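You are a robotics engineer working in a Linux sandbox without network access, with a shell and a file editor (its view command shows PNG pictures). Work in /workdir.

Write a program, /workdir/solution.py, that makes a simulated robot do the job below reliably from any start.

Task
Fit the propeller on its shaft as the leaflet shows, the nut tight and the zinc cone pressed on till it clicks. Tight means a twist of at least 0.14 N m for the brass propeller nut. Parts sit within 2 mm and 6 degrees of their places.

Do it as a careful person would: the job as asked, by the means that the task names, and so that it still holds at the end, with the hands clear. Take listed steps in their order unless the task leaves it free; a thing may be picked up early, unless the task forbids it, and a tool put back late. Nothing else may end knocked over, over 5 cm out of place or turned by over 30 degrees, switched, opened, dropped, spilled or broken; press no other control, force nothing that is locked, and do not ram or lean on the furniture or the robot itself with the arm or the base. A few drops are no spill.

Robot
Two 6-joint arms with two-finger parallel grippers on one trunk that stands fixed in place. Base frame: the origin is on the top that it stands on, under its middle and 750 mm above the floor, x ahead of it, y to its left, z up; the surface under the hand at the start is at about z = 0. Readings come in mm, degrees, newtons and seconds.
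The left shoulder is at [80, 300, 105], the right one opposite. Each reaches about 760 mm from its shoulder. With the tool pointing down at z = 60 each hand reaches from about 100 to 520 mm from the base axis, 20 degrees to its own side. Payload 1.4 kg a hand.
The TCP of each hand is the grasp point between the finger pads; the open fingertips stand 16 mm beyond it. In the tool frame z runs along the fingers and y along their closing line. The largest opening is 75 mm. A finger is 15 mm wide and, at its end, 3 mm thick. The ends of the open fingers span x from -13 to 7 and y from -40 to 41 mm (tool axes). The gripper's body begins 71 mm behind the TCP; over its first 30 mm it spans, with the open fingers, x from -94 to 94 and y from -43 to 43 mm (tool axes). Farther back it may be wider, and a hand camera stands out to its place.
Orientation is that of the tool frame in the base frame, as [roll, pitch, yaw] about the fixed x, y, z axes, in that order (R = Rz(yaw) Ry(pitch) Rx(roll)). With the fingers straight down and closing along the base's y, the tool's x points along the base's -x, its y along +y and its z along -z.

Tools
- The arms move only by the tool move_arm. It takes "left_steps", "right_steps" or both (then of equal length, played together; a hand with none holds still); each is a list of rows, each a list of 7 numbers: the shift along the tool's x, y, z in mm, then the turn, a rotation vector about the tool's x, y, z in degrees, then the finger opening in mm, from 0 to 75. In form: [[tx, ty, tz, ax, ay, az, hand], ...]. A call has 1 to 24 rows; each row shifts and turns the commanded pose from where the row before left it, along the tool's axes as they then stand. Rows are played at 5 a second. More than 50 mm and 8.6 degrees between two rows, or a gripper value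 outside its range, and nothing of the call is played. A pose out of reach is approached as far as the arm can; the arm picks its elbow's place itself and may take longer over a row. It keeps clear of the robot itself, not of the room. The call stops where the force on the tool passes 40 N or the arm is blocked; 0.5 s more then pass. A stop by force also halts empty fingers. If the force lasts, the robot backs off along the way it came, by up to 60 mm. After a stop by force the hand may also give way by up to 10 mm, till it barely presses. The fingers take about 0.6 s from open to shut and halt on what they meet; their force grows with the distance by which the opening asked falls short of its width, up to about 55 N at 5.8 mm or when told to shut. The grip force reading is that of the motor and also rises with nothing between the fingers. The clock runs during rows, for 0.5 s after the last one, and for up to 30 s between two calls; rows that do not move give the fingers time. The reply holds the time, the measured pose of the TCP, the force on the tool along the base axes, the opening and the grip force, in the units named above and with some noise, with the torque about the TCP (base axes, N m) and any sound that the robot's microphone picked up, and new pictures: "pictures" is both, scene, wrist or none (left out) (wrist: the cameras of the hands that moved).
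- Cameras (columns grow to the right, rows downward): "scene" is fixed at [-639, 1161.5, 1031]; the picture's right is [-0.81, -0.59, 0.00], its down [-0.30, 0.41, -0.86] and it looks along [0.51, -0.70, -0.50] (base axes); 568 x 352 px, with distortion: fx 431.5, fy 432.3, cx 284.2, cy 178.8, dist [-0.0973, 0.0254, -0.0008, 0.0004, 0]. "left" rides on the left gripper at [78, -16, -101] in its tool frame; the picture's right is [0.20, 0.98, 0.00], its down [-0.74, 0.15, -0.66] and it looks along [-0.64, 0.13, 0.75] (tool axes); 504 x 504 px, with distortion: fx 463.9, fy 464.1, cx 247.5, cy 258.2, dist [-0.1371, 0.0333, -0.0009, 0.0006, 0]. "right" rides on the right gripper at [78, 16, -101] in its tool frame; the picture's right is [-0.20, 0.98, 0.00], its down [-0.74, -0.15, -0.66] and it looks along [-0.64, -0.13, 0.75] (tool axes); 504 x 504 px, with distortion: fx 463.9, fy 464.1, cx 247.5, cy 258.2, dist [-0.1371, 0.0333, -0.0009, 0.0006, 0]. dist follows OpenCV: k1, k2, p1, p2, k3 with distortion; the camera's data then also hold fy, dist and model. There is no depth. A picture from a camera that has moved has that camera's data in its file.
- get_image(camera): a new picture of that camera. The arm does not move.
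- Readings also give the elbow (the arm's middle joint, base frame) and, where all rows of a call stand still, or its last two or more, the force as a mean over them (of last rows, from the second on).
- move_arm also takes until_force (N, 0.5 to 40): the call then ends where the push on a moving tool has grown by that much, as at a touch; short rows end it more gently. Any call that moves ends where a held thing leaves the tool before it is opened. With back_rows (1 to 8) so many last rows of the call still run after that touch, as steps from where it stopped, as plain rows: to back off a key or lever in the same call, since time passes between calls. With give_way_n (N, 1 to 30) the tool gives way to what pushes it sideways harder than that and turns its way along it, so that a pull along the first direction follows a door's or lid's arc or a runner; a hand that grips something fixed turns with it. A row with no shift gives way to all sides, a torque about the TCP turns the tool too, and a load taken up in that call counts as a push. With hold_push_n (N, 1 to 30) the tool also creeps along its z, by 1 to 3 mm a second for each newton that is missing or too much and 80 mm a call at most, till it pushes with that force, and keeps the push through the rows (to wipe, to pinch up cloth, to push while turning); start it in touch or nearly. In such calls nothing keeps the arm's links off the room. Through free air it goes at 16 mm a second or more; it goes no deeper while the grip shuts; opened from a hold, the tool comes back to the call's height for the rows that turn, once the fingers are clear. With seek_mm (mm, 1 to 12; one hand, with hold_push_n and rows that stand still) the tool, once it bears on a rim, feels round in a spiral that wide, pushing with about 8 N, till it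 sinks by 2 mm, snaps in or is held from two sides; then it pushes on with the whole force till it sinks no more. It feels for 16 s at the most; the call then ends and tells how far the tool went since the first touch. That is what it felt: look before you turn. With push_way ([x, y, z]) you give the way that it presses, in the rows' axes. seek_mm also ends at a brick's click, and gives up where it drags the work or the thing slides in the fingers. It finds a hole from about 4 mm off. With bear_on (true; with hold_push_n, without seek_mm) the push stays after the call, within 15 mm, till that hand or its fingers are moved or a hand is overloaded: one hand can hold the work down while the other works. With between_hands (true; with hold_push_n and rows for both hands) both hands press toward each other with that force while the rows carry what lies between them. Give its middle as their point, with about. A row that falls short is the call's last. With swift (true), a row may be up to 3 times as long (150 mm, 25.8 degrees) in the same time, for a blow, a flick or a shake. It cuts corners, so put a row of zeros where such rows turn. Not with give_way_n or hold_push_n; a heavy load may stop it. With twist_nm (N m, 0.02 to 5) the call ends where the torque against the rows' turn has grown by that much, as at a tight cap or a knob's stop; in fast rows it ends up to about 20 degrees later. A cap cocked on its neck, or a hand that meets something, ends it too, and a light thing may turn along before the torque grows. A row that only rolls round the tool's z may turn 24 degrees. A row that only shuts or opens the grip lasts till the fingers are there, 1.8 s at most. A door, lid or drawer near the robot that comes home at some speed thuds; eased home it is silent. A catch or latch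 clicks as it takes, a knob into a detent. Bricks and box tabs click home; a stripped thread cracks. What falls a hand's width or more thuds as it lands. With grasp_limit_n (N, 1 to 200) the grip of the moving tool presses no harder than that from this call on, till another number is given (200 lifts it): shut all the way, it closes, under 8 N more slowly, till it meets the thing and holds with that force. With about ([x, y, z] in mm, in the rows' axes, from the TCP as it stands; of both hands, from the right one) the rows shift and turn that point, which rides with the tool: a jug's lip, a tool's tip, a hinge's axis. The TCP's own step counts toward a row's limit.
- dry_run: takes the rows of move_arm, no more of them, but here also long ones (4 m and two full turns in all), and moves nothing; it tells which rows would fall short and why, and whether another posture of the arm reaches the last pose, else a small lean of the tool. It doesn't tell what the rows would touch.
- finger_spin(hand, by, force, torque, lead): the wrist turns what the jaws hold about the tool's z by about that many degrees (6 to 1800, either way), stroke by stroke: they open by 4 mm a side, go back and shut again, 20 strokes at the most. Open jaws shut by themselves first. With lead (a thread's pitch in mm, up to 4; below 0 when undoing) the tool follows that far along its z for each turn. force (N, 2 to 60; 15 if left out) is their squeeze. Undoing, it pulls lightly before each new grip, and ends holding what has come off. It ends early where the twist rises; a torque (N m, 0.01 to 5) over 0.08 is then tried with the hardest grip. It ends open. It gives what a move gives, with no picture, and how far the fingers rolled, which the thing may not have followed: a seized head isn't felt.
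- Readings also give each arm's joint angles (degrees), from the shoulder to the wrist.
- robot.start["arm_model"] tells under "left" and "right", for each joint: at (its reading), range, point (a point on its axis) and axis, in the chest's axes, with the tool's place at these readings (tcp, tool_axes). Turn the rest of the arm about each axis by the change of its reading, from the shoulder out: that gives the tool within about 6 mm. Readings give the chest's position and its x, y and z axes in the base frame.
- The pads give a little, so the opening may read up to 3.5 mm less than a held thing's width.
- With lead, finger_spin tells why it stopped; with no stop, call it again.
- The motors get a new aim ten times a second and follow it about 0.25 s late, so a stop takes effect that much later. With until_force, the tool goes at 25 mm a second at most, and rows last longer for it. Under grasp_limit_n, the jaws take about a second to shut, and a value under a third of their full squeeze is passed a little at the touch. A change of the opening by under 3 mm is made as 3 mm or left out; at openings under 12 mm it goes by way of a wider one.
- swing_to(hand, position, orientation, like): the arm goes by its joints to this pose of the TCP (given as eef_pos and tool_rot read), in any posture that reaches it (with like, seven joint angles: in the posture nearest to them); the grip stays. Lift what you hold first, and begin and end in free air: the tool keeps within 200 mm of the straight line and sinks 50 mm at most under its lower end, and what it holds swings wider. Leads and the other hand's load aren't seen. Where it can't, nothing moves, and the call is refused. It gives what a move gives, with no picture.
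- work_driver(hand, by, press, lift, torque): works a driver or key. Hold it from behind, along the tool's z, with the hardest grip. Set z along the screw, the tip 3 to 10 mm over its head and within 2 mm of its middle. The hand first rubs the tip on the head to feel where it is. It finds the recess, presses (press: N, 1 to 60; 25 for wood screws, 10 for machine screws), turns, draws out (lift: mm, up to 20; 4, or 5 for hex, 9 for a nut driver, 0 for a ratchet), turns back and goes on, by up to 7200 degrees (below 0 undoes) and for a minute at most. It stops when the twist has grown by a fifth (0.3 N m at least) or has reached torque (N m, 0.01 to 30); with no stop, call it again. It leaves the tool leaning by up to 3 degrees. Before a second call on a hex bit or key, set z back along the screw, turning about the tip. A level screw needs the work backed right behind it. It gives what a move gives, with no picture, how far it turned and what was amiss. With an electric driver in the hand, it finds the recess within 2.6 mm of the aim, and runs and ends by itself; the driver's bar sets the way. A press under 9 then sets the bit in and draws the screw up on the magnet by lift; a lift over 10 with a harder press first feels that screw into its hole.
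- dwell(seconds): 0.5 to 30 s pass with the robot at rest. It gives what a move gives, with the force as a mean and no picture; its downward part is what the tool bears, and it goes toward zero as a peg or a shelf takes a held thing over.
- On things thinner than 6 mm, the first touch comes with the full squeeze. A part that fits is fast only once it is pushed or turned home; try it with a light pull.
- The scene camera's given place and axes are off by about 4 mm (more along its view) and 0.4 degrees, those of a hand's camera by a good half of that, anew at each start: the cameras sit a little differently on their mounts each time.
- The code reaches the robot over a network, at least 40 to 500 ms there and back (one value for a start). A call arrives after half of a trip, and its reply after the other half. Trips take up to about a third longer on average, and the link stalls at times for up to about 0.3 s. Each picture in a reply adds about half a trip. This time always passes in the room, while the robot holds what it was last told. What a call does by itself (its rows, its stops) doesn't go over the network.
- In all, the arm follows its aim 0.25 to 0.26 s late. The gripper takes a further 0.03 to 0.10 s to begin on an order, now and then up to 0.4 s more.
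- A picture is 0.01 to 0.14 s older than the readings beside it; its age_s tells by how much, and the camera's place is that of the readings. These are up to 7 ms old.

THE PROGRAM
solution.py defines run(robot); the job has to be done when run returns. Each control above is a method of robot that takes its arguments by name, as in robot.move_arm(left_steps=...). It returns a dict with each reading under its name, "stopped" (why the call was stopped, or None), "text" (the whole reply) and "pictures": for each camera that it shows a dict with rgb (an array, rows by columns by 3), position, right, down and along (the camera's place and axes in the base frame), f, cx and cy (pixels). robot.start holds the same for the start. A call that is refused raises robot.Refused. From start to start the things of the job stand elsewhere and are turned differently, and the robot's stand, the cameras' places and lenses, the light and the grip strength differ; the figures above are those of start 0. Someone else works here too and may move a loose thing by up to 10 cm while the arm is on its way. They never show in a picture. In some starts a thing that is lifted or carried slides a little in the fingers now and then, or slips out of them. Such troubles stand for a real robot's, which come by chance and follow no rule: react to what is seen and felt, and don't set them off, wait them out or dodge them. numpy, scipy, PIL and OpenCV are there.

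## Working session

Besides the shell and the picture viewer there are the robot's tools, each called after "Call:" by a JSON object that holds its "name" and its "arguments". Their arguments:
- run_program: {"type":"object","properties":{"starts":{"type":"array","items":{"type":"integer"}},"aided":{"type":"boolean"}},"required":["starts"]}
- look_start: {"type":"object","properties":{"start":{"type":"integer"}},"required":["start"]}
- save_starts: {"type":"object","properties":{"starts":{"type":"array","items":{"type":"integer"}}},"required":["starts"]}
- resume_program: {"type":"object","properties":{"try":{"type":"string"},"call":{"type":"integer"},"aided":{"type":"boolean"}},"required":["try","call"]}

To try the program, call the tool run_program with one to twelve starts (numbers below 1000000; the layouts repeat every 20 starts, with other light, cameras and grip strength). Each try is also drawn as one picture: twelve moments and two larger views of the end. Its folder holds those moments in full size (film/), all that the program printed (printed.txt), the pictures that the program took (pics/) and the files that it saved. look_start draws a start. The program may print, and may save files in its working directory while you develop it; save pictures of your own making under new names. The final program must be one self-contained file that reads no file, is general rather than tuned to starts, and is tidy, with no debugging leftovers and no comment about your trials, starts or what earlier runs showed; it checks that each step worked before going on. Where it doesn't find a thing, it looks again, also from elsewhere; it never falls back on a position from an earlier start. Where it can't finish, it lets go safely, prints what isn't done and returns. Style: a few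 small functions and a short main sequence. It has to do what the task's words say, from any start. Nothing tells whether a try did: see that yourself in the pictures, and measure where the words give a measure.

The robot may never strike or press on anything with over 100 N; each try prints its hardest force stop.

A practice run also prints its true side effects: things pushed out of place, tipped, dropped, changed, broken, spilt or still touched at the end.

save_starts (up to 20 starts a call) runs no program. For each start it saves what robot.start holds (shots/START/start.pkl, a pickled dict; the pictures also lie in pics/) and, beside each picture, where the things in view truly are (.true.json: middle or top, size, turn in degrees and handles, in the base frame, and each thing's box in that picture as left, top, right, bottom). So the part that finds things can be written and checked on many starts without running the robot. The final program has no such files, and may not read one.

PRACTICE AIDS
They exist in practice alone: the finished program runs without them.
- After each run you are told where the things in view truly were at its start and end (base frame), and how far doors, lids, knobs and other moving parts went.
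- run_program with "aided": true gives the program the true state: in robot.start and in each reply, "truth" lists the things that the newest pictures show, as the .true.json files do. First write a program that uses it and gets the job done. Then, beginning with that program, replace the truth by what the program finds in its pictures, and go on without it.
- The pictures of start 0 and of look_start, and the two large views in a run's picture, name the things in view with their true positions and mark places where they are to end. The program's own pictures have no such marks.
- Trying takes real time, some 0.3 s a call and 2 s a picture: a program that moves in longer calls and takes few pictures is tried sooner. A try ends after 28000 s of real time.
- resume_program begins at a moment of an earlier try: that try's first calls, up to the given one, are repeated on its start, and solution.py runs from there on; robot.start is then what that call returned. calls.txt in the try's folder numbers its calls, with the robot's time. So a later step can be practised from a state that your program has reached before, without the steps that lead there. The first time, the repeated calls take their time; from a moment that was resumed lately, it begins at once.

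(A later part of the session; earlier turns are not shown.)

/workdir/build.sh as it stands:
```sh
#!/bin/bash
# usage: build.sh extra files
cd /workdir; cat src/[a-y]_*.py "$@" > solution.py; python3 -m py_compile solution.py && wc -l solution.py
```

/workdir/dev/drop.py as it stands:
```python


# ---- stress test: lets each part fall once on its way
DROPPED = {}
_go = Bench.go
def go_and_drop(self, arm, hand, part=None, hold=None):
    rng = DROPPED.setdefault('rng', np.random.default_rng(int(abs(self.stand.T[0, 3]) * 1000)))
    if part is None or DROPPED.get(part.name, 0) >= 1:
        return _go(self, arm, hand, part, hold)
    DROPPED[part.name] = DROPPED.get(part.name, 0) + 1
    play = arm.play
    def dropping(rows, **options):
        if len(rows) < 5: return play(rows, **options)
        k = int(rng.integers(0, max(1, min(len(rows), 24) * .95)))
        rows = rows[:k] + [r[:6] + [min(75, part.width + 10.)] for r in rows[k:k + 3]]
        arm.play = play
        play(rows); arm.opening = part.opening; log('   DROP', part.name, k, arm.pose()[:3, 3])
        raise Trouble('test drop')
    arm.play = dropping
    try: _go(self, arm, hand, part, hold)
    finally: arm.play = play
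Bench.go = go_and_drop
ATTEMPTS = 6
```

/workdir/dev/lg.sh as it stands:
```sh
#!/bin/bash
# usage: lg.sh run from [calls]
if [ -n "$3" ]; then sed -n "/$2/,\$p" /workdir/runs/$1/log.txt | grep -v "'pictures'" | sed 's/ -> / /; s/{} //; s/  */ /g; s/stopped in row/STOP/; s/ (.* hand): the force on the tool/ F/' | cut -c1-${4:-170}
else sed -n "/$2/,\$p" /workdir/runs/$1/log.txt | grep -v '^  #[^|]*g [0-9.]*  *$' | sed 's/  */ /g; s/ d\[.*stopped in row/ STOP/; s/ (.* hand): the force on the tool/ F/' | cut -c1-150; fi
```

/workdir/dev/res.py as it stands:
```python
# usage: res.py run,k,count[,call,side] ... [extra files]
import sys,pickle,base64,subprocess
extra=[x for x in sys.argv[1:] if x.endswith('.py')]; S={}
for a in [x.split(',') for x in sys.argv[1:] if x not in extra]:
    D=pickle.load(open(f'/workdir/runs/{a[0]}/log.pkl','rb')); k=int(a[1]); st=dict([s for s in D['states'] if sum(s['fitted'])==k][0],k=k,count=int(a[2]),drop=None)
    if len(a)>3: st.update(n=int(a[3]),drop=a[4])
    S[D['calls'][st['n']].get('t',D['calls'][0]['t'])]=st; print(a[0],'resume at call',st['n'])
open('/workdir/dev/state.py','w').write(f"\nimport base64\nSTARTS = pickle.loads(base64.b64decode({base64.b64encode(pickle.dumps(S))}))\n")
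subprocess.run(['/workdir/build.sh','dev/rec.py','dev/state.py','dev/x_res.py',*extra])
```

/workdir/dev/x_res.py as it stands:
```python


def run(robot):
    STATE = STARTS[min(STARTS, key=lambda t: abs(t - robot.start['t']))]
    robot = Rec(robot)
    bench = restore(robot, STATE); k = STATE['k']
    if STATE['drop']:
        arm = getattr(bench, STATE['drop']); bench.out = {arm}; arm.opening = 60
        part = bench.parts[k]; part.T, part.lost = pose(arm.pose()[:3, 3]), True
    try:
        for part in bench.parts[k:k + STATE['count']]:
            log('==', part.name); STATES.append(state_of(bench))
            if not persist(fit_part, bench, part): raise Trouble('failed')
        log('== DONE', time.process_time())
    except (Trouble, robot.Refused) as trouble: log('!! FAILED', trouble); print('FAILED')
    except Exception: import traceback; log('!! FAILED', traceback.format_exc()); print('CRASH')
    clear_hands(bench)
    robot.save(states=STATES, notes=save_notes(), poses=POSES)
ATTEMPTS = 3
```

```bash
cd /workdir && for d in 020_start14 025_start16 026_start0 032_start3 044_start121 045_start128 048_start135 053_start149; do echo "== $d"; grep -n "^==\|left the tool\|examine\|rake\|FAILED" runs/$d/log.txt | grep -A3 -B1 "left the tool" | cut -c1-170 | grep -v "^--" | head -12; done
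```

```text
== 020_start14
355:== lock washer
374:  #239 t453.7 r n11 d[-157.4  113.4  -49.2   -6.3   -0.1   -7.1] w0 {} -> [342.9, -223.3, 152.4] F [-1.2, -1.4, -1.9] M [0.0, -0.04, 0.04] w 0.0 g 38.3 heard: thud|st
375:!! TROUBLE stopped in row 5 (right hand): the held thing left the tool; the commanded pose is now the measured one
957:!! FAILED Traceback (most recent call last):
== 025_start16
269:== spacer
287:  #198 t333.3 r n17 d[ 83.8 420.6 -81.2 -57.1  19.6 -71. ] w0 {} -> [448.1, -142.2, 184.8] F [-1.1, -0.3, -2.1] M [0.01, 0.0, -0.02] w 0.0 g 39.9 heard: thud|stopped 
288:!! TROUBLE stopped in row 6 (right hand): the held thing left the tool; the commanded pose is now the measured one
299:   examine spacer [ 447.1 -184.7    5.4] tilt 26 score 0.55 [(0.54, 27), (0.54, 26), (0.54, 26)] true [([452.0, -185.0, 10.0], 25)]
341:== lock washer
390:== nut
491:   examine nut [447.2 -75.9   7.8] tilt 30 score 0.75 [(0.75, 30), (0.75, 30), (0.75, 30)] true [([452.0, -75.0, 12.0], 29)]
532:  #347 t546.9 r n12 d[-133.   180.2   16.   -19.2    7.7  -28. ] w0 {} -> [238.1, -20.2, 245.4] F [-0.6, -1.2, -1.9] M [0.03, -0.04, 0.02] w 0.0 g 30.1 heard: thud|st
533:!! TROUBLE stopped in row 7 (right hand): the held thing left the tool; the commanded pose is now the measured one
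744:== cone
793:== DONE 59.739141626
== 026_start0
43:== thrust washer
62:  #54 t104.0 r n12 d[-173.3  124.4  -16.5  -14.    -0.7  -19.4] w0 {} -> [277.7, -106.3, 228.5] F [0.4, -0.3, 0.3] M [0.03, 0.01, 0.04] w 0.0 g 38.5 heard: thud|stoppe
63:!! TROUBLE stopped in row 5 (right hand): the held thing left the tool; the commanded pose is now the measured one
85:  #67 t123.6 r n5 d[-35.    3.6 -53.2  -0.   -0.   -0. ] w0 {} -> [290.1, -108.9, 76.0] F [0.9, -0.4, -1.4] M [0.02, -0.04, 0.04] w 0.0 g 40.0 stopped in row 5 (right 
86:!! TROUBLE stopped in row 5 (right hand): the held thing left the tool; the commanded pose is now the measured one
138:== propeller
184:== sleeve
232:== spacer
== 032_start3
249:   examine sleeve [ 404.6 -279.4   24.7] tilt 79 score 0.67 [(0.67, 79), (0.67, 79), (0.67, 79)] true [([411.0, -265.0, 25.0], 79)]
267:  #171 t318.6 r n14 d[135.   11.9 -89.4 -17.3 -37.4 -82.4] w0 {} -> [315.9, -312.3, 146.3] F [0.7, -0.9, 1.6] M [-0.03, 0.04, 0.01] w 0.0 g 43.3 stopped in row 8 (rig
268:!! TROUBLE stopped in row 8 (right hand): the held thing left the tool; the commanded pose is now the measured one
279:   examine sleeve [ 335.4 -289.7   24.2] tilt 80 score 0.66 [(0.66, 80), (0.66, 80), (0.66, 80)] true [([344.0, -277.0, 25.0], 79)]
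308:   examine sleeve [ 265.8 -301.8   25.4] tilt 80 score 0.58 [(0.58, 80), (0.58, 80), (0.58, 80)] true [([275.0, -293.0, 25.0], 79)]
381:== spacer
== 044_start121
249:== lock washer
268:  #181 t319.4 r n7 d[-201.   113.5   -5.8  -19.9   -1.1  -28.9] w0 {} -> [318.2, 26.3, 159.3] F [1.1, 1.1, 0.7] M [-0.02, 0.02, -0.07] w 0.0 g 30.3 heard: thud|stoppe
269:!! TROUBLE stopped in row 4 (right hand): the held thing left the tool; the commanded pose is now the measured one
341:== nut
347:   examine nut [192.  -27.6  11.9] tilt 35 score 0.76 [(0.76, 35), (0.76, 35), (0.76, 35)] true [([179.0, -31.0, 12.0], 35)]
551:== cone
567:  #387 t709.7 r n5 d[-41.2  -2.4 -47.6   0.   -0.   -0. ] w0 {} -> [297.5, -229.4, 79.9] F [0.8, -0.4, -1.3] M [-0.03, -0.04, 0.02] w 0.0 g 40.6 stopped in row 5 (rig
568:!! TROUBLE stopped in row 5 (right hand): the held thing left the tool; the commanded pose is now the measured one
617:== DONE 59.803577258 343 MB
== 045_start128
144:   examine sleeve [ 483.2 -381.8   16.6] tilt 87 score 0.66 [(0.65, 87), (0.65, 87), (0.65, 87)] true [([482.0, -380.0, 18.0], 86)]
164:  #117 t249.7 r n4 d[-3.2  1.1 59.1 -0.2 -0.1  0.2] w0 {} -> [289.9, -321.2, 70.8] F [-0.4, -0.7, 0.7] M [0.0, 0.02, 0.0] w 0.0 g 45.1 stopped in row 3 (right hand): 
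165:!! TROUBLE stopped in row 3 (right hand): the held thing left the tool; the commanded pose is now the measured one
176:   examine sleeve [ 288.8 -299.2   27.1] tilt 84 score 0.60 [(0.6, 84), (0.6, 84), (0.6, 83)] true [([286.0, -300.0, 26.0], 83)]
224:== spacer
272:== lock washer
== 048_start135
43:== thrust washer
61:  #54 t112.2 r n9 d[ -39.   252.4 -115.4  -30.8   -0.2  -30.6] w0 {} -> [309.8, -27.0, 153.1] F [0.4, -0.3, -0.8] M [0.04, -0.03, 0.0] w 0.0 g 39.3 heard: thud|stopped
62:!! TROUBLE stopped in row 4 (right hand): the held thing left the tool; the commanded pose is now the measured one
72:   examine thrust washer [332.2 -70.5  -0.3] tilt 0 score 0.65 [(0.65, 0), (0.65, 0), (0.65, 0)] true [([338.0, -65.0, 5.0], 0)]
116:== propeller
203:== sleeve
347:== nut
365:  #241 t398.4 r n13 d[-196.8  385.9   -7.4  -35.7   -3.5  -45.1] w0 {} -> [271.1, -37.7, 215.2] F [-0.9, -2.0, -2.2] M [0.01, 0.0, -0.01] w 0.0 g 33.2 heard: thud|sto
366:!! TROUBLE stopped in row 10 (right hand): the held thing left the tool; the commanded pose is now the measured one
376:   examine nut [307.7 -72.2   3.6] tilt 2 score 0.64 [(0.64, 2), (0.64, 2), (0.64, 2)] true [([315.0, -65.0, 6.0], 0)]
715:== cone
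761:== DONE 61.778403308 361 MB
== 053_start149
235:   examine spacer [ 326.2 -342.2    8.8] tilt 1 score 0.60 [(0.59, 1), (0.59, 1), (0.59, 1)] true [([332.0, -338.0, 13.0], 0)]
247:  #166 t285.4 r n5 d[-32.9  -0.7 -55.8   0.   -0.    0. ] w0 {} -> [328.0, -341.4, 80.5] F [0.5, -0.4, -0.7] M [-0.01, -0.04, 0.02] w 0.0 g 39.2 stopped in row 5 (rig
248:!! TROUBLE stopped in row 5 (right hand): the held thing left the tool; the commanded pose is now the measured one
261:   examine spacer [ 323.3 -349.     7.8] tilt 1 score 0.58 [(0.58, 2), (0.58, 2), (0.58, 2)] true [([329.0, -343.0, 13.0], 0)]
307:== lock washer
357:== nut
363:   examine nut [ 387.6 -209.9    8.9] tilt 36 score 0.72 [(0.72, 36), (0.71, 36), (0.71, 36)] true [([390.0, -203.0, 13.0], 36)]
376:  #243 t386.9 r n1 d[0. 0. 0. 0. 0. 0.] w0 {'pictures': 'wrist'} -> [388.5, -200.5, 96.7] F [0.6, 1.0, -1.5] M [0.04, -0.02, 0.06] w 0.0 g 34.2 stopped in row 1 (righ
377:!! TROUBLE stopped in row 1 (right hand): the held thing left the tool; the commanded pose is now the measured one
387:   examine nut [ 357.  -177.     2.8] tilt 2 score 0.61 [(0.61, 2), (0.61, 1), (0.61, 1)] true [([359.0, -171.0, 6.0], 180)]
725:== cone
731:   examine cone [ 300.8 -489.4   10. ] tilt 122 score 0.56 [(0.56, 122), (0.56, 122), (0.44, 35)] true [([309.0, -485.0, 14.0], 122)]
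```

```bash
cd /workdir && cat > dev/unc.py <<'EOF'

_restore = restore
def restore(robot, st):
    bench = _restore(robot, st)
    for p in bench.parts: p.tries = 2
    return bench
EOF
python3 dev/res.py 053_start149,5,2,242,right 038_start5,3,1,214,right dev/unc.py
```

```text
1763 solution.py
053_start149 resume at call 242
038_start5 resume at call 214
```

Call:
{"name": "resume_program", "arguments": {"try": "052_start149", "call": 242, "aided": true}}

```text
start 149: the program ran to its end; ended at 928 s after 368 calls; force stops 0; side effects: none; picture: runs/058_start149/film.png
truly, at the start (base frame, mm): propeller shaft stand middle [173.0, -76.0, 80.0], turned -79.0 degrees; brass thrust washer middle [365.0, -406.0, 14.0], turned -141.0 degrees; white propeller middle [280.0, 164.0, 37.0], turned -91.0 degrees; orange drive sleeve middle [399.0, -326.0, 36.0], turned 104.0 degrees; steel spacer middle [332.0, -338.0, 13.0], turned 23.0 degrees; dark lock washer middle [242.0, -257.0, 18.0], turned -91.0 degrees; brass propeller nut middle [390.0, -204.0, 13.0], turned -41.0 degrees; zinc nose cone middle [309.0, -485.0, 14.0], turned -61.0 degrees; hardware board middle [271.0, -327.0, 11.0], turned -91.0 degrees; propeller board middle [276.0, 173.0, 11.0], turned -91.0 degrees; propeller leaflet middle [535.0, -75.0, 133.0], turned -90.0 degrees
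truly, at the end (base frame, mm): propeller shaft stand middle [173.0, -76.0, 80.0], turned -79.0 degrees; white propeller middle [169.0, -85.0, 87.0], turned -81.0 degrees; orange drive sleeve middle [173.0, -76.0, 97.0], turned -172.0 degrees; zinc nose cone middle [173.0, -76.0, 164.0], turned 177.0 degrees; hardware board middle [271.0, -327.0, 11.0], turned -91.0 degrees; propeller board middle [276.0, 173.0, 11.0], turned -91.0 degrees; used spark plug middle [210.0, -745.0, 45.0], turned -180.0 degrees; used spark plug middle [174.0, -745.0, 45.0], turned -180.0 degrees; spark plug block middle [174.0, -745.0, 15.0], turned -180.0 degrees; propeller leaflet middle [535.0, -75.0, 133.0], turned -90.0 degrees
truly, parts that move: plug tester hood turns from 0 (shut) to 100 (open) degrees: -0 at the start, -0 to -0 on the way, -0 at the end; spark plug tester test key slides from 0 (shut) to 2 (open) mm: -0 at the start, -0 to -0 on the way, -0 at the end
cone: stopped in row 5 (right hand): the held thing left the tool; the commanded pose is now the measured one
```

```bash
cd /workdir && dev/lg.sh 058_start149 "==" | grep -v "^ *#" | cut -c1-170 | grep -v "track\|  shaft\|in hand\|stroke [0-9]\|on shaft nut\| shaft \[" | head -70
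```

```text
== nut
 found nut [ 271.5 -118.5 8.9] tilt 89 score 0.55
 examine nut [ 270.6 -117.4 9.8] tilt 91 score 0.61 [(0.61, 91), (0.61, 89), (0.61, 89)] true [([271.0, -113.0, 13.0], 90)]
 plan nut seat_for 0 cost inf 
 plan nut seat_for 0 cost inf 
 plan nut rest_for 0 cost inf 
 plan nut rest_for 0 cost inf 
 uncover 95.16235060751185 -39.85979726844231 -27.090137231273843
 blades score 0.78 yaw 8.1 [ 1.5 0.1 -0.7] wrong 0.10 true [ -5. -10. 59.] tilt 0 yaw -80.0 -79.0
 strokes right pitch 20 18.569719416139435 138.56971941613943
 blades score 0.58 yaw 8.0 [-1.3 -0.9 0.3] wrong 0.17 true [ -5. -10. 59.] tilt 0 yaw -80.0 -79.0
 blades lack -26.6
 turned -26 of -27 52.8 [1.1 0.2 5.3]
 blades score 0.63 yaw -17.9 [-2. -0.7 0.1] wrong 0.15 true [-9. -6. 59.] tilt 0 yaw -106.0 -79.0
 blades lack -0.7
 examine nut [ 269.9 -117.1 10.8] tilt 91 score 0.63 [(0.62, 91), (0.62, 91), (0.62, 89)] true [([271.0, -113.0, 13.0], 90)]
 plan nut seat_for 0 cost inf 
 plan nut seat_for 0 cost inf 
 plan nut rest_for 0 cost inf 
 plan nut rest_for 0 cost inf 
 rake right push [ 269.9 -117.1 10.8] [-12.4 21.4 1.3] [ 45. -77.9 0. ] pitch 23 [ 32.7 5.7 124.1 37.7 -17.8 16.6]
 examine nut [ 312.9 -192.4 9.3] tilt 91 score 0.62 [(0.62, 89), (0.62, 89), (0.61, 89)] true [([315.0, -186.0, 13.0], 90)]
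 plan nut seat_for 0 cost inf 
 plan nut seat_for 0 cost inf 
 plan nut rest_for 18 cost 5.9 ('pitch 50', array([0., 0., 0.]), array([ 16.4, -18.7, 151.2, 9.2, -15.4, -18.9]))
 at grasp, miss [-0.8 -0.6 0.8]
 aim nut [ -1.2 -0.1 175.9] yaw -71 true [ 2. 0. 175.] tilt 179 yaw -160.0
 aim nut [ 0.3 -0.4 173.4] yaw -70 true [ 3. 0. 173.] tilt 179 yaw -159.0
 over [0, 0] [ 0.1 -0. 27.6] true [ 3. 0. 161.] tilt 179 yaw -159.0
 then [-3. -0.6 -6.7] true [ 0. 0. 153.] tilt 179 yaw -159.0
 height 11.9 of 11.3 true [ 0. 0. 146.] tilt 180 yaw -158.0
 blades score 0.72 yaw -17.9 [ 0.9 0.2 -0.3] wrong 0.08 true [-9. -6. 59.] tilt 0 yaw -106.0 -79.0
 strokes right pitch 20 18.569719416139435 138.56971941613943
 blades score 0.59 yaw -17.8 [-2.5 -0.6 0.3] wrong 0.17 true [-9. -6. 59.] tilt 0 yaw -106.0 -79.0
 blades lack 27.5
 turned 27 of 27 52.8 [-1. -0.4 2.4]
 blades score 0.57 yaw 8.8 [-1.8 -0.7 0.1] wrong 0.15 true [-4. -9. 59.] tilt 0 yaw -80.0 -79.0
 blades lack 0.9
 strokes right pitch 30 32.569719416139435 92.56971941613943
== cone
 examine cone [ 301.4 -489.3 9.1] tilt 123 score 0.56 [(0.56, 123), (0.56, 123), (0.55, 123)] true [([309.0, -485.0, 14.0], 122)]
 plan cone seat_for 0 cost inf 
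 plan cone seat_for 0 cost inf 
 plan cone rest_for 364 cost 13.3 ('pitch 95', array([0., 0., 2.]), array([-56.6, 32.9, 98.7, 63.9, -27.6, 30.5]))
 at grasp, miss [-0.1 0.7 -1.4]
!! TROUBLE stopped in row 5 (right hand): the held thing left the tool; the commanded pose is now the measured one
 found cone [ 312.7 -492.4 10.3] tilt 118 score 0.51
 examine cone [ 315. -491.5 9.4] tilt 122 score 0.58 [(0.58, 122), (0.57, 121), (0.57, 121)] true [([323.0, -487.0, 14.0], 122)]
 plan cone seat_for 0 cost inf 
 plan cone seat_for 0 cost inf 
 plan cone rest_for 447 cost 10.9 ('pitch 90', array([ 0., 0., -0.]), array([-58.1, 27.5, 107.9, 53.4, -32. , 50.1]))
 at grasp, miss [-0.2 0.4 -0.9]
 put down cone [ 281. -342.8 31.1] tilt 42
 plan cone seat_for 294 cost 2.0 ('pitch 30', array([0., 0., 0.]), array([ -4.7, -26.4, 150.1, 27.6, 14.8, 25.3]))
 at grasp, miss [-0.3 0.7 -0.5]
 aim cone [ 1.6 1.1 174.1] yaw 69 true [ 1. 1. 172.9] tilt 3 yaw 179.0
 aim cone [ -0.9 -1.2 173.4] yaw 69 true [ -2. -1. 171.9] tilt 2 yaw 179.0
 over [0, 0] [-0.2 -0.3 15. ] true [ -1. 0. 161.9] tilt 2 yaw 179.0
 then [ 0.4 -0.7 -6.9] true [ 0. 0. 151.9] tilt 2 yaw 179.0
 pressed snap [-1.2 -4.3 9.4]
 on shaft cone [ 0.1 0.2 1.6 0.2 -0.4 4.4] score 0.70 true [ 0. 0. 147.9] tilt 0 yaw 177.0
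== DONE 27.992224977
```

```bash
cd /workdir && ./build.sh dev/rec.py dev/drop.py
```

```text
1758 solution.py
```

Call:
{"name": "run_program", "arguments": {"starts": [1,7,12,17], "aided": true}}

```text
start 1: the program ran to its end; ended at 1531 s after 750 calls; force stops 0; side effects: none; picture: runs/059_start1/film.png
truly, at the start (base frame, mm): propeller shaft stand middle [323.0, 145.0, 80.0], turned 7.0 degrees; brass thrust washer middle [399.0, -139.0, 14.0], turned 118.0 degrees; white propeller middle [375.0, 345.0, 37.0], turned -8.0 degrees; orange drive sleeve middle [443.0, -49.0, 36.0], turned -78.0 degrees; steel spacer middle [356.0, -218.0, 13.0], turned -125.0 degrees; dark lock washer middle [285.0, -55.0, 18.0], turned -90.0 degrees; brass propeller nut middle [179.0, -31.0, 12.0], turned -90.0 degrees; zinc nose cone middle [299.0, -224.0, 25.0], turned -43.0 degrees; propeller board middle [315.0, 375.0, 11.0], turned -90.0 degrees; hardware board middle [315.0, -125.0, 11.0], turned -90.0 degrees; propeller leaflet middle [585.0, 125.0, 133.0], turned -90.0 degrees; used spark plug middle [260.0, -545.0, 45.0], turned -180.0 degrees; used spark plug middle [224.0, -545.0, 45.0], turned -180.0 degrees; spark plug block middle [224.0, -545.0, 15.0], turned -180.0 degrees; plug tester hood middle [468.0, -650.0, 127.0], turned to -0.0 degrees (shut 0.0, open 100.0); spark plug tester middle [445.0, -650.0, 68.0], turned -90.0 degrees
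truly, at the end (base frame, mm): propeller shaft stand middle [323.0, 145.0, 80.0], turned 7.0 degrees; white propeller middle [333.0, 141.0, 87.0], turned 8.0 degrees; orange drive sleeve middle [323.0, 145.0, 98.0], turned -172.0 degrees; steel spacer middle [324.0, 146.0, 128.0], turned -93.0 degrees; dark lock washer middle [388.0, 52.0, 1.0], turned -103.0 degrees; brass propeller nut middle [179.0, -31.0, 12.0], turned -90.0 degrees; zinc nose cone middle [299.0, -224.0, 25.0], turned -43.0 degrees; propeller board middle [315.0, 375.0, 11.0], turned -90.0 degrees; used spark plug middle [224.0, -545.0, 45.0], turned -180.0 degrees; used spark plug middle [260.0, -545.0, 45.0], turned -180.0 degrees; spark plug block middle [224.0, -545.0, 15.0], turned -180.0 degrees; hardware board middle [315.0, -125.0, 11.0], turned -90.0 degrees; spark plug tester test key middle [384.0, -672.0, 50.0], slid to -0.0 (shut 0.0, open 2.0); plug tester hood middle [468.0, -650.0, 127.0], turned to -0.0 degrees (shut 0.0, open 100.0); spark plug tester middle [445.0, -650.0, 68.0], turned -90.0 degrees; propeller leaflet middle [587.0, 125.0, 133.0], turned -90.0 degrees
truly, parts that move: plug tester hood turns from 0 (shut) to 100 (open) degrees: -0 at the start, -0 to -0 on the way, -0 at the end; spark plug tester test key slides from 0 (shut) to 2 (open) mm: -0 at the start, -0 to -0 on the way, -0 at the end
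thrust washer: test drop
propeller: test drop
sleeve: test drop
sleeve: the sleeve could not be taken well
sleeve: the sleeve could not be taken well
sleeve: the sleeve could not be taken well
spacer: test drop
lock washer: test drop
lock washer: the lock washer is not where it was
lock washer: the lock washer is not where it was
lock washer: the lock washer is not where it was
lock washer: the lock washer is not where it was
lock washer: the lock washer is not where it was
Stopped: the lock washer could not be fitted. Not fitted: lock washer, nut, cone.

start 7: the program ran to its end; ended at 1609 s after 779 calls; force stops 0; side effects: prop screw was dropped, not set down; prop thrust was dropped, not set down; picture: runs/059_start7/film.png
truly, at the start (base frame, mm): propeller shaft stand middle [303.0, 86.0, 80.0], turned 161.0 degrees; brass thrust washer middle [452.0, -199.0, 11.0], turned -143.0 degrees; white propeller middle [319.0, 316.0, 37.0], turned -90.0 degrees; orange drive sleeve middle [214.0, -143.0, 36.0], turned -121.0 degrees; steel spacer middle [430.0, -288.0, 13.0], turned 0.0 degrees; dark lock washer middle [285.0, -105.0, 18.0], turned -90.0 degrees; brass propeller nut middle [301.0, -292.0, 15.0], turned 10.0 degrees; zinc nose cone middle [205.0, -70.0, 25.0], turned 128.0 degrees; propeller board middle [315.0, 325.0, 11.0], turned -90.0 degrees; hardware board middle [315.0, -175.0, 11.0], turned -90.0 degrees; propeller leaflet middle [582.0, 77.0, 133.0], turned -88.0 degrees; used spark plug middle [260.0, -595.0, 45.0], turned -180.0 degrees; used spark plug middle [224.0, -595.0, 45.0], turned -180.0 degrees; spark plug block middle [224.0, -595.0, 15.0], turned -180.0 degrees; plug tester hood middle [468.0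, -700.0, 127.0], turned to -0.0 degrees (shut 0.0, open 100.0); spark plug tester middle [445.0, -700.0, 68.0], turned -90.0 degrees
truly, at the end (base frame, mm): propeller shaft stand middle [303.0, 87.0, 80.0], turned 160.0 degrees; white propeller middle [297.0, 95.0, 87.0], turned 160.0 degrees; orange drive sleeve middle [303.0, 87.0, 97.0], turned 159.0 degrees; steel spacer middle [303.0, 87.0, 128.0], turned 56.0 degrees; dark lock washer middle [304.0, 87.0, 133.0], turned 28.0 degrees; brass propeller nut middle [303.0, 87.0, 140.0], turned -130.0 degrees; zinc nose cone middle [303.0, 87.0, 164.0], turned 87.0 degrees; propeller board middle [313.0, 325.0, 11.0], turned -90.0 degrees; hardware board middle [315.0, -175.0, 11.0], turned -90.0 degrees; used spark plug middle [224.0, -595.0, 45.0], turned -180.0 degrees; used spark plug middle [260.0, -595.0, 45.0], turned -180.0 degrees; spark plug block middle [224.0, -595.0, 15.0], turned -180.0 degrees; spark plug tester test key middle [384.0, -722.0, 50.0], slid to -0.0 (shut 0.0, open 2.0); plug tester hood middle [468.0, -700.0, 127.0], turned to -0.0 degrees (shut 0.0, open 100.0); spark plug tester middle [445.0, -700.0, 68.0], turned -90.0 degrees
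truly, parts that move: plug tester hood turns from 0 (shut) to 100 (open) degrees: -0 at the start, -0 to -0 on the way, -0 at the end; spark plug tester test key slides from 0 (shut) to 2 (open) mm: -0 at the start, -0 to -0 on the way, -0 at the end
thrust washer: test drop
propeller: stopped in row 5 (left hand): the held thing left the tool; the commanded pose is now the measured one
propeller: test drop
sleeve: test drop
spacer: test drop
lock washer: test drop
lock washer: stopped in row 3 (right hand): the held thing left the tool; the commanded pose is now the measured one
lock washer: the lock washer was not gripped
lock washer: the lock washer was not gripped
lock washer: stopped in row 5 (right hand): the held thing left the tool; the commanded pose is now the measured one
nut: stopped in row 5 (right hand): the held thing left the tool; the commanded pose is now the measured one
nut: test drop
cone: test drop

start 12: the program ran to its end; ended at 1620 s after 824 calls; force stops 0; side effects: none; picture: runs/059_start12/film.png
truly, at the start (base frame, mm): propeller shaft stand middle [172.0, 58.0, 80.0], turned 101.0 degrees; brass thrust washer middle [377.0, -83.0, 14.0], turned -147.0 degrees; white propeller middle [340.0, 273.0, 37.0], turned -180.0 degrees; orange drive sleeve middle [365.0, -146.0, 36.0], turned -171.0 degrees; steel spacer middle [284.0, -299.0, 11.0], turned -36.0 degrees; dark lock washer middle [235.0, -105.0, 18.0], turned -90.0 degrees; brass propeller nut middle [169.0, -137.0, 15.0], turned -100.0 degrees; zinc nose cone middle [390.0, -288.0, 25.0], turned 90.0 degrees; propeller board middle [265.0, 325.0, 11.0], turned -90.0 degrees; hardware board middle [265.0, -175.0, 11.0], turned -90.0 degrees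; propeller leaflet middle [535.0, 89.0, 133.0], turned -90.0 degrees; used spark plug middle [210.0, -595.0, 45.0], turned -180.0 degrees; spark plug tester middle [395.0, -700.0, 68.0], turned -90.0 degrees
truly, at the end (base frame, mm): propeller shaft stand middle [172.0, 58.0, 80.0], turned 101.0 degrees; white propeller middle [178.0, 68.0, 87.0], turned 97.0 degrees; orange drive sleeve middle [172.0, 59.0, 97.0], turned -173.0 degrees; steel spacer middle [172.0, 58.0, 128.0], turned -16.0 degrees; dark lock washer middle [173.0, 59.0, 133.0], turned -44.0 degrees; brass propeller nut middle [172.0, 58.0, 140.0], turned -67.0 degrees; zinc nose cone middle [172.0, 58.0, 164.0], turned 165.0 degrees; propeller board middle [265.0, 325.0, 11.0], turned -90.0 degrees; hardware board middle [265.0, -175.0, 11.0], turned -90.0 degrees; used spark plug middle [210.0, -595.0, 45.0], turned -180.0 degrees; used spark plug middle [174.0, -595.0, 45.0], turned -180.0 degrees; spark plug block middle [174.0, -595.0, 15.0], turned -180.0 degrees; plug tester hood middle [418.0, -700.0, 127.0], turned to -0.0 degrees (shut 0.0, open 100.0); spark plug tester middle [395.0, -700.0, 68.0], turned -90.0 degrees; propeller leaflet middle [538.0, 89.0, 133.0], turned -91.0 degrees
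truly, parts that move: plug tester hood turns from 0 (shut) to 100 (open) degrees: -0 at the start, -0 to -0 on the way, -0 at the end; spark plug tester test key slides from 0 (shut) to 2 (open) mm: -0 at the start, -0 to -0 on the way, -0 at the end
thrust washer: test drop
propeller: test drop
sleeve: test drop
sleeve: it is not down on its seat
spacer: test drop
lock washer: test drop
nut: test drop
cone: test drop

start 17: the program ran to its end; ended at 1129 s after 700 calls; force stops 0; side effects: prop screw was dropped, not set down; prop cone was dropped, not set down; picture: runs/059_start17/film.png
truly, at the start (base frame, mm): propeller shaft stand middle [168.0, -78.0, 80.0], turned -91.0 degrees; brass thrust washer middle [398.0, -358.0, 13.0], turned 89.0 degrees; white propeller middle [269.0, 166.0, 37.0], turned -90.0 degrees; orange drive sleeve middle [269.0, -415.0, 36.0], turned 63.0 degrees; steel spacer middle [386.0, -169.0, 4.0], turned -27.0 degrees; dark lock washer middle [235.0, -255.0, 18.0], turned -90.0 degrees; brass propeller nut middle [266.0, -337.0, 15.0], turned -105.0 degrees; zinc nose cone middle [151.0, -266.0, 25.0], turned -168.0 degrees; hardware board middle [265.0, -325.0, 11.0], turned -90.0 degrees; propeller board middle [265.0, 175.0, 11.0], turned -90.0 degrees; propeller leaflet middle [535.0, -75.0, 133.0], turned -90.0 degrees
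truly, at the end (base frame, mm): propeller shaft stand middle [168.0, -78.0, 80.0], turned -91.0 degrees; white propeller middle [161.0, -86.0, 87.0], turned -92.0 degrees; orange drive sleeve middle [168.0, -78.0, 97.0], turned 178.0 degrees; steel spacer middle [168.0, -77.0, 128.0], turned 12.0 degrees; dark lock washer middle [168.0, -77.0, 133.0], turned -15.0 degrees; brass propeller nut middle [168.0, -78.0, 140.0], turned 49.0 degrees; zinc nose cone middle [168.0, -78.0, 164.0], turned -91.0 degrees; hardware board middle [265.0, -324.0, 11.0], turned -90.0 degrees; propeller board middle [264.0, 176.0, 11.0], turned -90.0 degrees; used spark plug middle [210.0, -745.0, 45.0], turned -180.0 degrees; used spark plug middle [174.0, -745.0, 45.0], turned -180.0 degrees; propeller leaflet middle [537.0, -74.0, 133.0], turned -89.0 degrees; spark plug block middle [174.0, -745.0, 15.0], turned -180.0 degrees
truly, parts that move: plug tester hood turns from 0 (shut) to 100 (open) degrees: -0 at the start, -0 to -0 on the way, -0 at the end
thrust washer: the thrust washer is not where it was
thrust washer: test drop
propeller: test drop
sleeve: test drop
spacer: test drop
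lock washer: test drop
nut: test drop
cone: test drop
```

```bash
cd /workdir && dev/lg.sh 059_start1 "== lock" | grep -v "^ *#" | cut -c1-170 | head -60
```

```text
== lock washer
 track lock washer [295.1 -52.8 18.9] tilt 1 score 0.72
 track nut [188.2 -31.3 11.1] tilt 35 score 0.75
 plan lock washer seat_for 326 cost 2.6 ('pitch 35', array([0., 0., 0.]), array([ 49.9, -0.6, 131.1, 20. , 13.5, 16.7]))
 track lock washer [293.4 -51.8 17.3] tilt 1 score 0.62
 track lock washer [292.5 -50.4 17.1] tilt 1 score 0.62
 at grasp, miss [-1.7 -2. -1.2]
 in hand lock washer [-1.8 0.5 0. -0.9 0.2 2.4] score 0.47
 DROP lock washer 3 [347. 96.4 201.1]
!! TROUBLE test drop
 found lock washer [331.3 37.1 6.9] tilt 1 score 0.71
 track lock washer [329.5 35.3 10.8] tilt 4 score 0.75
 plan lock washer seat_for 0 cost inf 
 plan lock washer seat_for 12 cost 6.9 ('pitch 40', array([0., 0., 4.]), array([ 42.9, 19.5, 108.8, 25.4, -28.6, -44. ]))
 track lock washer [329.9 34.6 10.2] tilt 1 score 0.05
!! TROUBLE the lock washer is not where it was
 found lock washer [386.9 54.1 9.2] tilt 3 score 0.69
 track lock washer [402.8 63.3 6.7] tilt 2 score 0.78
 track nut [190.6 -28.8 10.7] tilt 36 score 0.63
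 plan lock washer seat_for 0 cost inf 
 plan lock washer seat_for 4 cost 7.7 ('pitch 40', array([0., 0., 4.]), array([ 38.2, 38.7, 79. , 43.7, -34.6, -58.5]))
 track lock washer [396.5 60.4 2.2] tilt 2 score 0.07
!! TROUBLE the lock washer is not where it was
 found lock washer [390.4 56.6 10.8] tilt 4 score 0.70
 track lock washer [390.9 58.3 10.5] tilt 4 score 0.74
 plan lock washer seat_for 0 cost inf 
 plan lock washer seat_for 5 cost 7.7 ('pitch 40', array([0., 0., 4.]), array([ 38. , 40.4, 74.6, 53.6, -37.8, -70.6]))
 track lock washer [398.2 56.7 4.4] tilt 5 score 0.08
!! TROUBLE the lock washer is not where it was
 found lock washer [389.6 57.4 12. ] tilt 5 score 0.72
 track lock washer [396.8 68. 8.3] tilt 3 score 0.74
 plan lock washer seat_for 0 cost inf 
 plan lock washer seat_for 2 cost 8.1 ('pitch 40', array([0., 0., 4.]), array([ 38.2, 46. , 65.2, 61. , -38.8, -76.4]))
 track lock washer [389.2 63. 4.6] tilt 3 score 0.08
!! TROUBLE the lock washer is not where it was
 found lock washer [389.5 56.7 12.4] tilt 4 score 0.69
 track lock washer [389.1 55.6 11.5] tilt 4 score 0.75
 plan lock washer seat_for 0 cost inf 
 plan lock washer seat_for 5 cost 7.6 ('pitch 40', array([0., 0., 4.]), array([ 37.8, 39.9, 75.3, 53.9, -37.9, -71.3]))
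 track lock washer [387.2 53.8 9.7] tilt 2 score 0.08
!! TROUBLE the lock washer is not where it was
!! FAILED the lock washer could not be fitted
```

```bash
cd /workdir && dev/lg.sh 059_start1 "== sleeve" | grep -v "^ *#" | sed '/== spacer/,$d' | grep -v "track\|cost inf" | cut -c1-170 | head -90
```

```text
== sleeve
 plan sleeve seat_for 274 cost 3.0 ('pitch 45', array([0., 0., 0.]), array([ 25.5, 19.6, 102.5, 22.7, -25.8, -32.3]))
 at grasp, miss [-0.4 0.4 -0.1]
 in hand sleeve [ 0.1 -1. -1.2 1.2 1.1 2. ] score 0.62
 DROP sleeve 5 [329.7 148.1 243.7]
!! TROUBLE test drop
 shaft [ 0.5 -1.4 -1.5] score 0.37
 on shaft sleeve [-0.1 0.4 -3.7 2.1 -1.4 -3. ] score 0.00 true [ 98. -38. -1.6] tilt 101 yaw -82.0
 shaft [ 0.5 -1.4 -1.5] score 0.37
 on shaft sleeve [-0.1 0.4 -3.7 2.1 -1.4 -3. ] score 0.00 true [ 98. -38. -1.6] tilt 101 yaw -82.0
 found sleeve [434.5 114.4 17.4] tilt 88 score 0.34
 found sleeve [432.6 120. 19.3] tilt 92 score 0.47
 examine sleeve [427. 118. 26.2] tilt 95 score 0.50 [(0.47, 91), (0.46, 91), (0.24, 49)] true [([421.0, 107.0, 25.0], 101)]
 rake right push [427. 118. 26.2] [-16.9 -29.2 -14.1] [35. 60.6 0. ] pitch 39 [ 40.7 39.7 77.4 36.5 -26.2 -31. ]
 found sleeve [430.7 115.7 21.9] tilt 75 score 0.41
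 found sleeve [432. 118.7 19.1] tilt 92 score 0.47
 examine sleeve [432.8 119.8 20. ] tilt 92 score 0.51 [(0.51, 92), (0.42, 91), (0.21, 53)] true [([421.0, 107.0, 25.0], 101)]
 rake left draw [432.8 119.8 20. ] [ 1.1 -1.8 18.4] [ 35. -60.6 0. ] pitch 15 [-31.7 25.1 90.1 49.8 2. 47.3]
 found sleeve [437.4 84.5 23.1] tilt 76 score 0.34
 found sleeve [446.2 100. 21.3] tilt 98 score 0.64
 examine sleeve [446. 101.7 21.4] tilt 98 score 0.67 [(0.65, 98), (0.65, 98), (0.23, 58)] true [([436.0, 89.0, 23.0], 98)]
 uncover 112.42895444752781 -50.874750946049176 39.825280229369184
 blades score 0.76 yaw 98.8 [-0.2 0.6 -1. ] wrong 0.11 true [10. -5. 59.] tilt 0 yaw 7.0 7.0
 strokes left pitch 30 -88.32040728861301 31.679592711386995
 blades score 0.45 yaw 99.0 [-1. 0.7 -0.8] wrong 0.16 true [10. -5. 59.] tilt 0 yaw 7.0 7.0
 blades lack 39.1
 turned 38 of 39 52.6 [-2.6 2. 5.1]
 blades score 0.67 yaw 137.2 [-0.6 0.8 -0.5] wrong 0.14 true [11. 2. 59.] tilt 0 yaw 45.0 7.0
 blades lack 0.8
 examine sleeve [445.7 100.1 21.8] tilt 99 score 0.64 [(0.34, 87), (0.33, 87), (0.31, 82)] true [([436.0, 89.0, 23.0], 98)]
 rake left push [445.7 100.1 21.8] [ 7.6 -28.4 -9.7] [-7.8 29. 0. ] pitch 16 [-30.3 36.1 78.6 50.6 -4.6 -36. ]
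 found sleeve [442.5 123.9 15.9] tilt 80 score 0.50
 examine sleeve [445.9 125. 16.6] tilt 79 score 0.57 [(0.51, 79), (0.51, 79), (0.51, 79)] true [([436.0, 112.0, 16.0], 79)]
 rake left draw [445.9 125. 16.6] [-9.4 1.4 23.4] [23.3 86.9 0. ] pitch 11 [-29.6 29.2 82.9 58.9 5.6 56.8]
 found sleeve [463.1 195.4 16.2] tilt 86 score 0.67
 examine sleeve [465.4 197.7 16.4] tilt 86 score 0.64 [(0.64, 86), (0.64, 86), (0.64, 86)] true [([458.0, 181.0, 18.0], 86)]
 uncover 131.7481133261494 45.1732570953063 40.317985173949126
 blades score 0.79 yaw 137.1 [ 0.9 0.9 -1.2] wrong 0.13 true [11. 2. 59.] tilt 0 yaw 45.0 7.0
 strokes left pitch 30 -88.32040728861301 31.679592711386995
 blades score 0.68 yaw 137.2 [-0.6 0.6 -1. ] wrong 0.13 true [11. 2. 59.] tilt 0 yaw 45.0 7.0
 blades lack 40.4
 turned 39 of 40 52.9 [-2.3 1.2 3.3]
 blades score 0.45 yaw 176.6 [-0.6 1.3 -0.5] wrong 0.18 true [ 8. 8. 59.] tilt 0 yaw 85.0 7.0
 blades lack 0.9
!! TROUBLE the sleeve could not be taken well
 examine sleeve [465.1 196.9 16.5] tilt 86 score 0.61 [(0.6, 86), (0.55, 81), (0.46, 81)] true [([458.0, 181.0, 18.0], 86)]
 rake left push [465.1 196.9 16.5] [ 0. -32. -4.4] [ 0. 50. 0.] pitch 18 [-15. 21.6 103.5 37.3 -1.8 -80.8]
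 examine sleeve [460.1 245. 16.9] tilt 87 score 0.62 [(0.62, 87), (0.62, 87), (0.62, 87)] true [([455.0, 229.0, 18.0], 86)]
 rake left draw [460.1 245. 16.9] [-4.5 7.4 20.2] [ 7.8 -29. 0. ] pitch 6 [-15.5 25.7 89.8 59.1 -0.3 77.1]
 examine sleeve [462.9 230.4 14.6] tilt 79 score 0.64 [(0.64, 79), (0.64, 79), (0.64, 79)] true [([457.0, 214.0, 16.0], 79)]
 rake left push [462.9 230.4 14.6] [-0. 35.2 -5.6] [ -0. -30. 0.] pitch 2 [ 0.7 28.9 91.8 59.3 2.6 -100.8]
 examine sleeve [463.3 215.1 14.3] tilt 80 score 0.65 [(0.65, 79), (0.64, 79), (0.63, 80)] true [([457.0, 199.0, 16.0], 79)]
 rake left draw [463.3 215.1 14.3] [ 6.5 -4. 23.2] [ 0. 30. 0.] pitch 5 [-20.8 28.2 86.3 61.4 -0.4 96.2]
 examine sleeve [464.9 238.6 14.3] tilt 79 score 0.63 [(0.61, 79), (0.61, 79), (0.6, 79)] true [([460.0, 223.0, 16.0], 79)]
 rake left push [464.9 238.6 14.3] [-0. 35.7 -5.3] [ -0. -30. 0.] pitch 5 [ 0.2 27.5 93.3 55.8 -1.6 -92.7]
 examine sleeve [464.9 228.1 14.2] tilt 79 score 0.65 [(0.65, 79), (0.63, 79), (0.62, 79)] true [([459.0, 212.0, 16.0], 79)]
 rake left draw [464.9 228.1 14.2] [-1.3 -6.5 23.3] [-21.2 21.2 0. ] pitch 6 [-18.1 29.9 82.9 61.8 2.1 69.7]
!! TROUBLE the sleeve could not be taken well
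 examine sleeve [451.8 243.4 14.6] tilt 79 score 0.64 [(0.62, 79), (0.61, 79), (0.61, 79)] true [([447.0, 227.0, 16.0], 79)]
 rake left push [451.8 243.4 14.6] [-13. 22.4 -5.6] [ 15. -26. 0.] pitch 2 [ 0.2 25.8 96. 56.2 1. -78.3]
 found sleeve [461.2 223.9 14.8] tilt 79 score 0.63
 examine sleeve [462.9 227.8 15.2] tilt 78 score 0.61 [(0.61, 78), (0.61, 78), (0.61, 78)] true [([457.0, 211.0, 16.0], 79)]
 rake left draw [462.9 227.8 15.2] [-12.6 -4.8 23.7] [-26. 15. 0.] pitch 9 [ -6.7 24.4 91.1 56.2 0.8 -63.8]
 examine sleeve [448.6 230.3 15.9] tilt 83 score 0.62 [(0.62, 83), (0.62, 83), (0.62, 83)] true [([443.0, 214.0, 17.0], 83)]
 uncover 114.93283149993056 77.72827778818149 -12.576441382685715
 blades score 0.75 yaw -174.6 [ 0.1 0.2 -1.1] wrong 0.17 true [ 6. 8. 59.] tilt 0 yaw 94.0 7.0
 strokes left pitch 30 -88.32040728861301 31.679592711386995
 blades score 0.44 yaw -174.4 [-1.7 -0.5 -0.4] wrong 0.13 true [ 6. 8. 59.] tilt 0 yaw 94.0 7.0
 blades lack -21.6
 turned -21 of -22 53.2 [-3.4 0.4 3.1]
 blades score 0.50 yaw 164.7 [-1.6 -0.9 -0.8] wrong 0.13 true [ 9. 6. 59.] tilt 0 yaw 73.0 7.0
 blades lack -0.6
 examine sleeve [448.4 230.4 16. ] tilt 83 score 0.66 [(0.66, 83), (0.65, 83), (0.65, 83)] true [([443.0, 214.0, 17.0], 83)]
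 rake left push [448.4 230.4 16. ] [-19.6 19.6 -16. ] [ 21.2 -21.2 0. ] pitch 3 [ -1.6 26.2 97.8 58.7 2.1 -95.4]
 found sleeve [457.5 211.9 15.5] tilt 80 score 0.53
 examine sleeve [459.7 215.8 15.1] tilt 79 score 0.65 [(0.64, 79), (0.56, 79)] true [([453.0, 200.0, 16.0], 79)]
 rake left draw [459.7 215.8 15.1] [-3. 2. 23.5] [-15. 26. 0.] pitch 7 [-18.4 29.7 82.9 60.7 1.3 54.1]
 examine sleeve [455.4 229.3 15.4] tilt 79 score 0.70 [(0.69, 79), (0.69, 79), (0.69, 79)] true [([450.0, 213.0, 16.0], 79)]
 rake left push [455.4 229.3 15.4] [-18.4 31.9 -6.4] [ 15. -26. 0.] pitch 1 [ -1. 26.3 95.1 58.6 -0.4 -84.5]
!! TROUBLE the sleeve could not be taken well
 examine sleeve [461.6 221.9 15.2] tilt 79 score 0.66 [(0.66, 79), (0.65, 79), (0.65, 79)] true [([456.0, 205.0, 16.0], 79)]
 rake left draw [461.6 221.9 15.2] [ 2.4 -3.5 23.5] [-26. 15. 0.] pitch 8 [-19.7 30.6 82.1 60.6 -1.8 58.6]
 examine sleeve [443.4 236.3 16.4] tilt 83 score 0.62 [(0.62, 83), (0.62, 83), (0.6, 83)] true [([439.0, 220.0, 17.0], 83)]
 uncover 109.81570095573005 83.71451545083406 -3.2086845870403238
 blades score 0.76 yaw 164.9 [-0. 0.8 -0.9] wrong 0.18 true [ 9. 6. 59.] tilt 0 yaw 73.0 7.0
 strokes left pitch 30 -88.32040728861301 31.679592711386995
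 blades score 0.48 yaw 164.7 [-1.6 -0.9 -0.5] wrong 0.16 true [ 9. 6. 59.] tilt 0 yaw 73.0 7.0
 blades lack -3.2
 turned -2 of -3 52.6 [-1.5 0.2 4. ]
 blades score 0.54 yaw 162.3 [-1.4 -0.1 -1. ] wrong 0.15 true [ 9. 6. 59.] tilt 0 yaw 71.0 7.0
```

```bash
cd /workdir && cat dev/see.py; grep -n "track lock washer.*score 0.0" -B1 runs/059_start1/log.txt | grep "#" | cut -c1-60; grep -n "examine sleeve \[464.9 228.1" -B1 runs/059_start1/log.txt | cut -c1-100; cat dev/rk.py | head -30
```

```text
# usage: see.py run calls(comma) [size] [crop x0,y0,x1,y1 in the turned picture] [raw]
exec(open('/workdir/dev/core.py').read())
run=sys.argv[1]; D=load(run); ims=[]
notes={}
for n,side,px in D.get('notes',[]): notes.setdefault((n,side),[]).extend(px)
size=int(sys.argv[3]) if len(sys.argv)>3 else 380
crop=list(map(int,sys.argv[4].split(','))) if len(sys.argv)>4 else [0,60,504,504]
s=size/(crop[2]-crop[0])
for n in map(int,sys.argv[2].split(',')):
    while n<len(D['calls']) and not D['calls'][n]['pictures']: n+=1
    if n>=len(D['calls']): continue
    for cam,p in D['calls'][n]['pictures'].items():
        if cam=='scene': continue
        im=p['rgb'][::-1,::-1][crop[1]:crop[3],crop[0]:crop[2]]
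        im=np.ascontiguousarray(cv2.resize(im,None,fx=s,fy=s,interpolation=cv2.INTER_CUBIC if s>1 else cv2.INTER_AREA))
        if 'raw' not in sys.argv:
          for k,px in enumerate(notes.get((n,cam),[])):
            for u in (503-px)-crop[:2]: cv2.circle(im,tuple(np.int32(((u+.5)*s-.5)*16)),8,[(255,0,0),(0,255,0),(255,0,255)][k%3],-1,cv2.LINE_AA,4)
        cv2.putText(im,f'{n}{cam[0]}',(3,13),0,.45,(255,255,0),1); ims.append(im)
cols=min(len(ims),1540//size); ims+=[0*ims[0]]*(-len(ims)%cols)
cv2.imwrite('/workdir/pics/m.png',np.vstack([np.hstack(ims[k:k+cols]) for k in range(0,len(ims),cols)])[...,::-1])
1067-  #697 t1403.5 r n1 d[0. 0. 0. 0. 0. 0.] w48 {'pictures
1089-  #712 t1444.7 r n1 d[0. 0. 0. 0. 0. 0.] w48 {'pictures
1107-  #724 t1471.5 r n1 d[0. 0. 0. 0. 0. 0.] w48 {'pictures
1125-  #736 t1499.0 r n1 d[0. 0. 0. 0. 0. 0.] w48 {'pictures
1142-  #747 t1523.9 r n1 d[0. 0. 0. 0. 0. 0.] w48 {'pictures
598-  #402 t837.6 l n1 d[0. 0. 0. 0. 0. 0.] w75 {'pictures': 'wrist'} -> [427.5, 275.1, 103.2] F [0.
599:   examine sleeve [464.9 228.1  14.2] tilt 79 score 0.65 [(0.65, 79), (0.63, 79), (0.62, 79)] tr
exec(open('/workdir/dev/core.py').read())
for run,k in (('054_start149',5),('038_start5',3),('041_start8',5),('042_start4',2),('043_start3',3)):
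    D=pickle.load(open(f'/workdir/runs/{run}/log.pkl','rb')); st=D['states'][0]
    b=Bench(Fake(int(run.split('start')[1]))); b.unseen=[]
    for a,v in zip(b.arms,st['arms']): a.offsets,a.mount,a.cast,a.opening=v
    for t,T in zip((b.stand,b.leaflet,*b.boards.values(),*b.parts),st['poses']): t.T=T
    for p,f in zip(b.parts,st['fitted']): p.fitted=f
    part=b.parts[k]; n0=[int(l.split()[0][1:]) for l in open(f'/workdir/runs/{run}/log.txt').read().split('   rake')[0].split('\n') if l.startswith('  #')][-1]
    part.seen_at([T for n,s,fn,name,T in D['poses'] if name==part.name and n<=n0 and fn in('examine','track')][-1])
    print(run,part.name,part.centre(),'from stand',apply(inv(b.stand.T),[part.centre()])[0],'tilt %.0f'%tilt_of(part.T))
    for pushing in (True,False):
        for arm in b.arms_for(part.centre()):
            t=time.time(); p=plan_rake(b,arm,part,pushing)
            print('  ',pushing,arm.side,'%.1fs'%(time.time()-t),p and (apply(p[0],[[0,0,16]])[0]-part.centre()*[1,1,0],p[1][:3,3],round(180-tilt_of(p[0])),arm.joints(p[0])))
```

```bash
cd /workdir && python3 dev/see.py 059_start1 402,690,697,705,712,724,736,747 380
```

```text
(no output)
```

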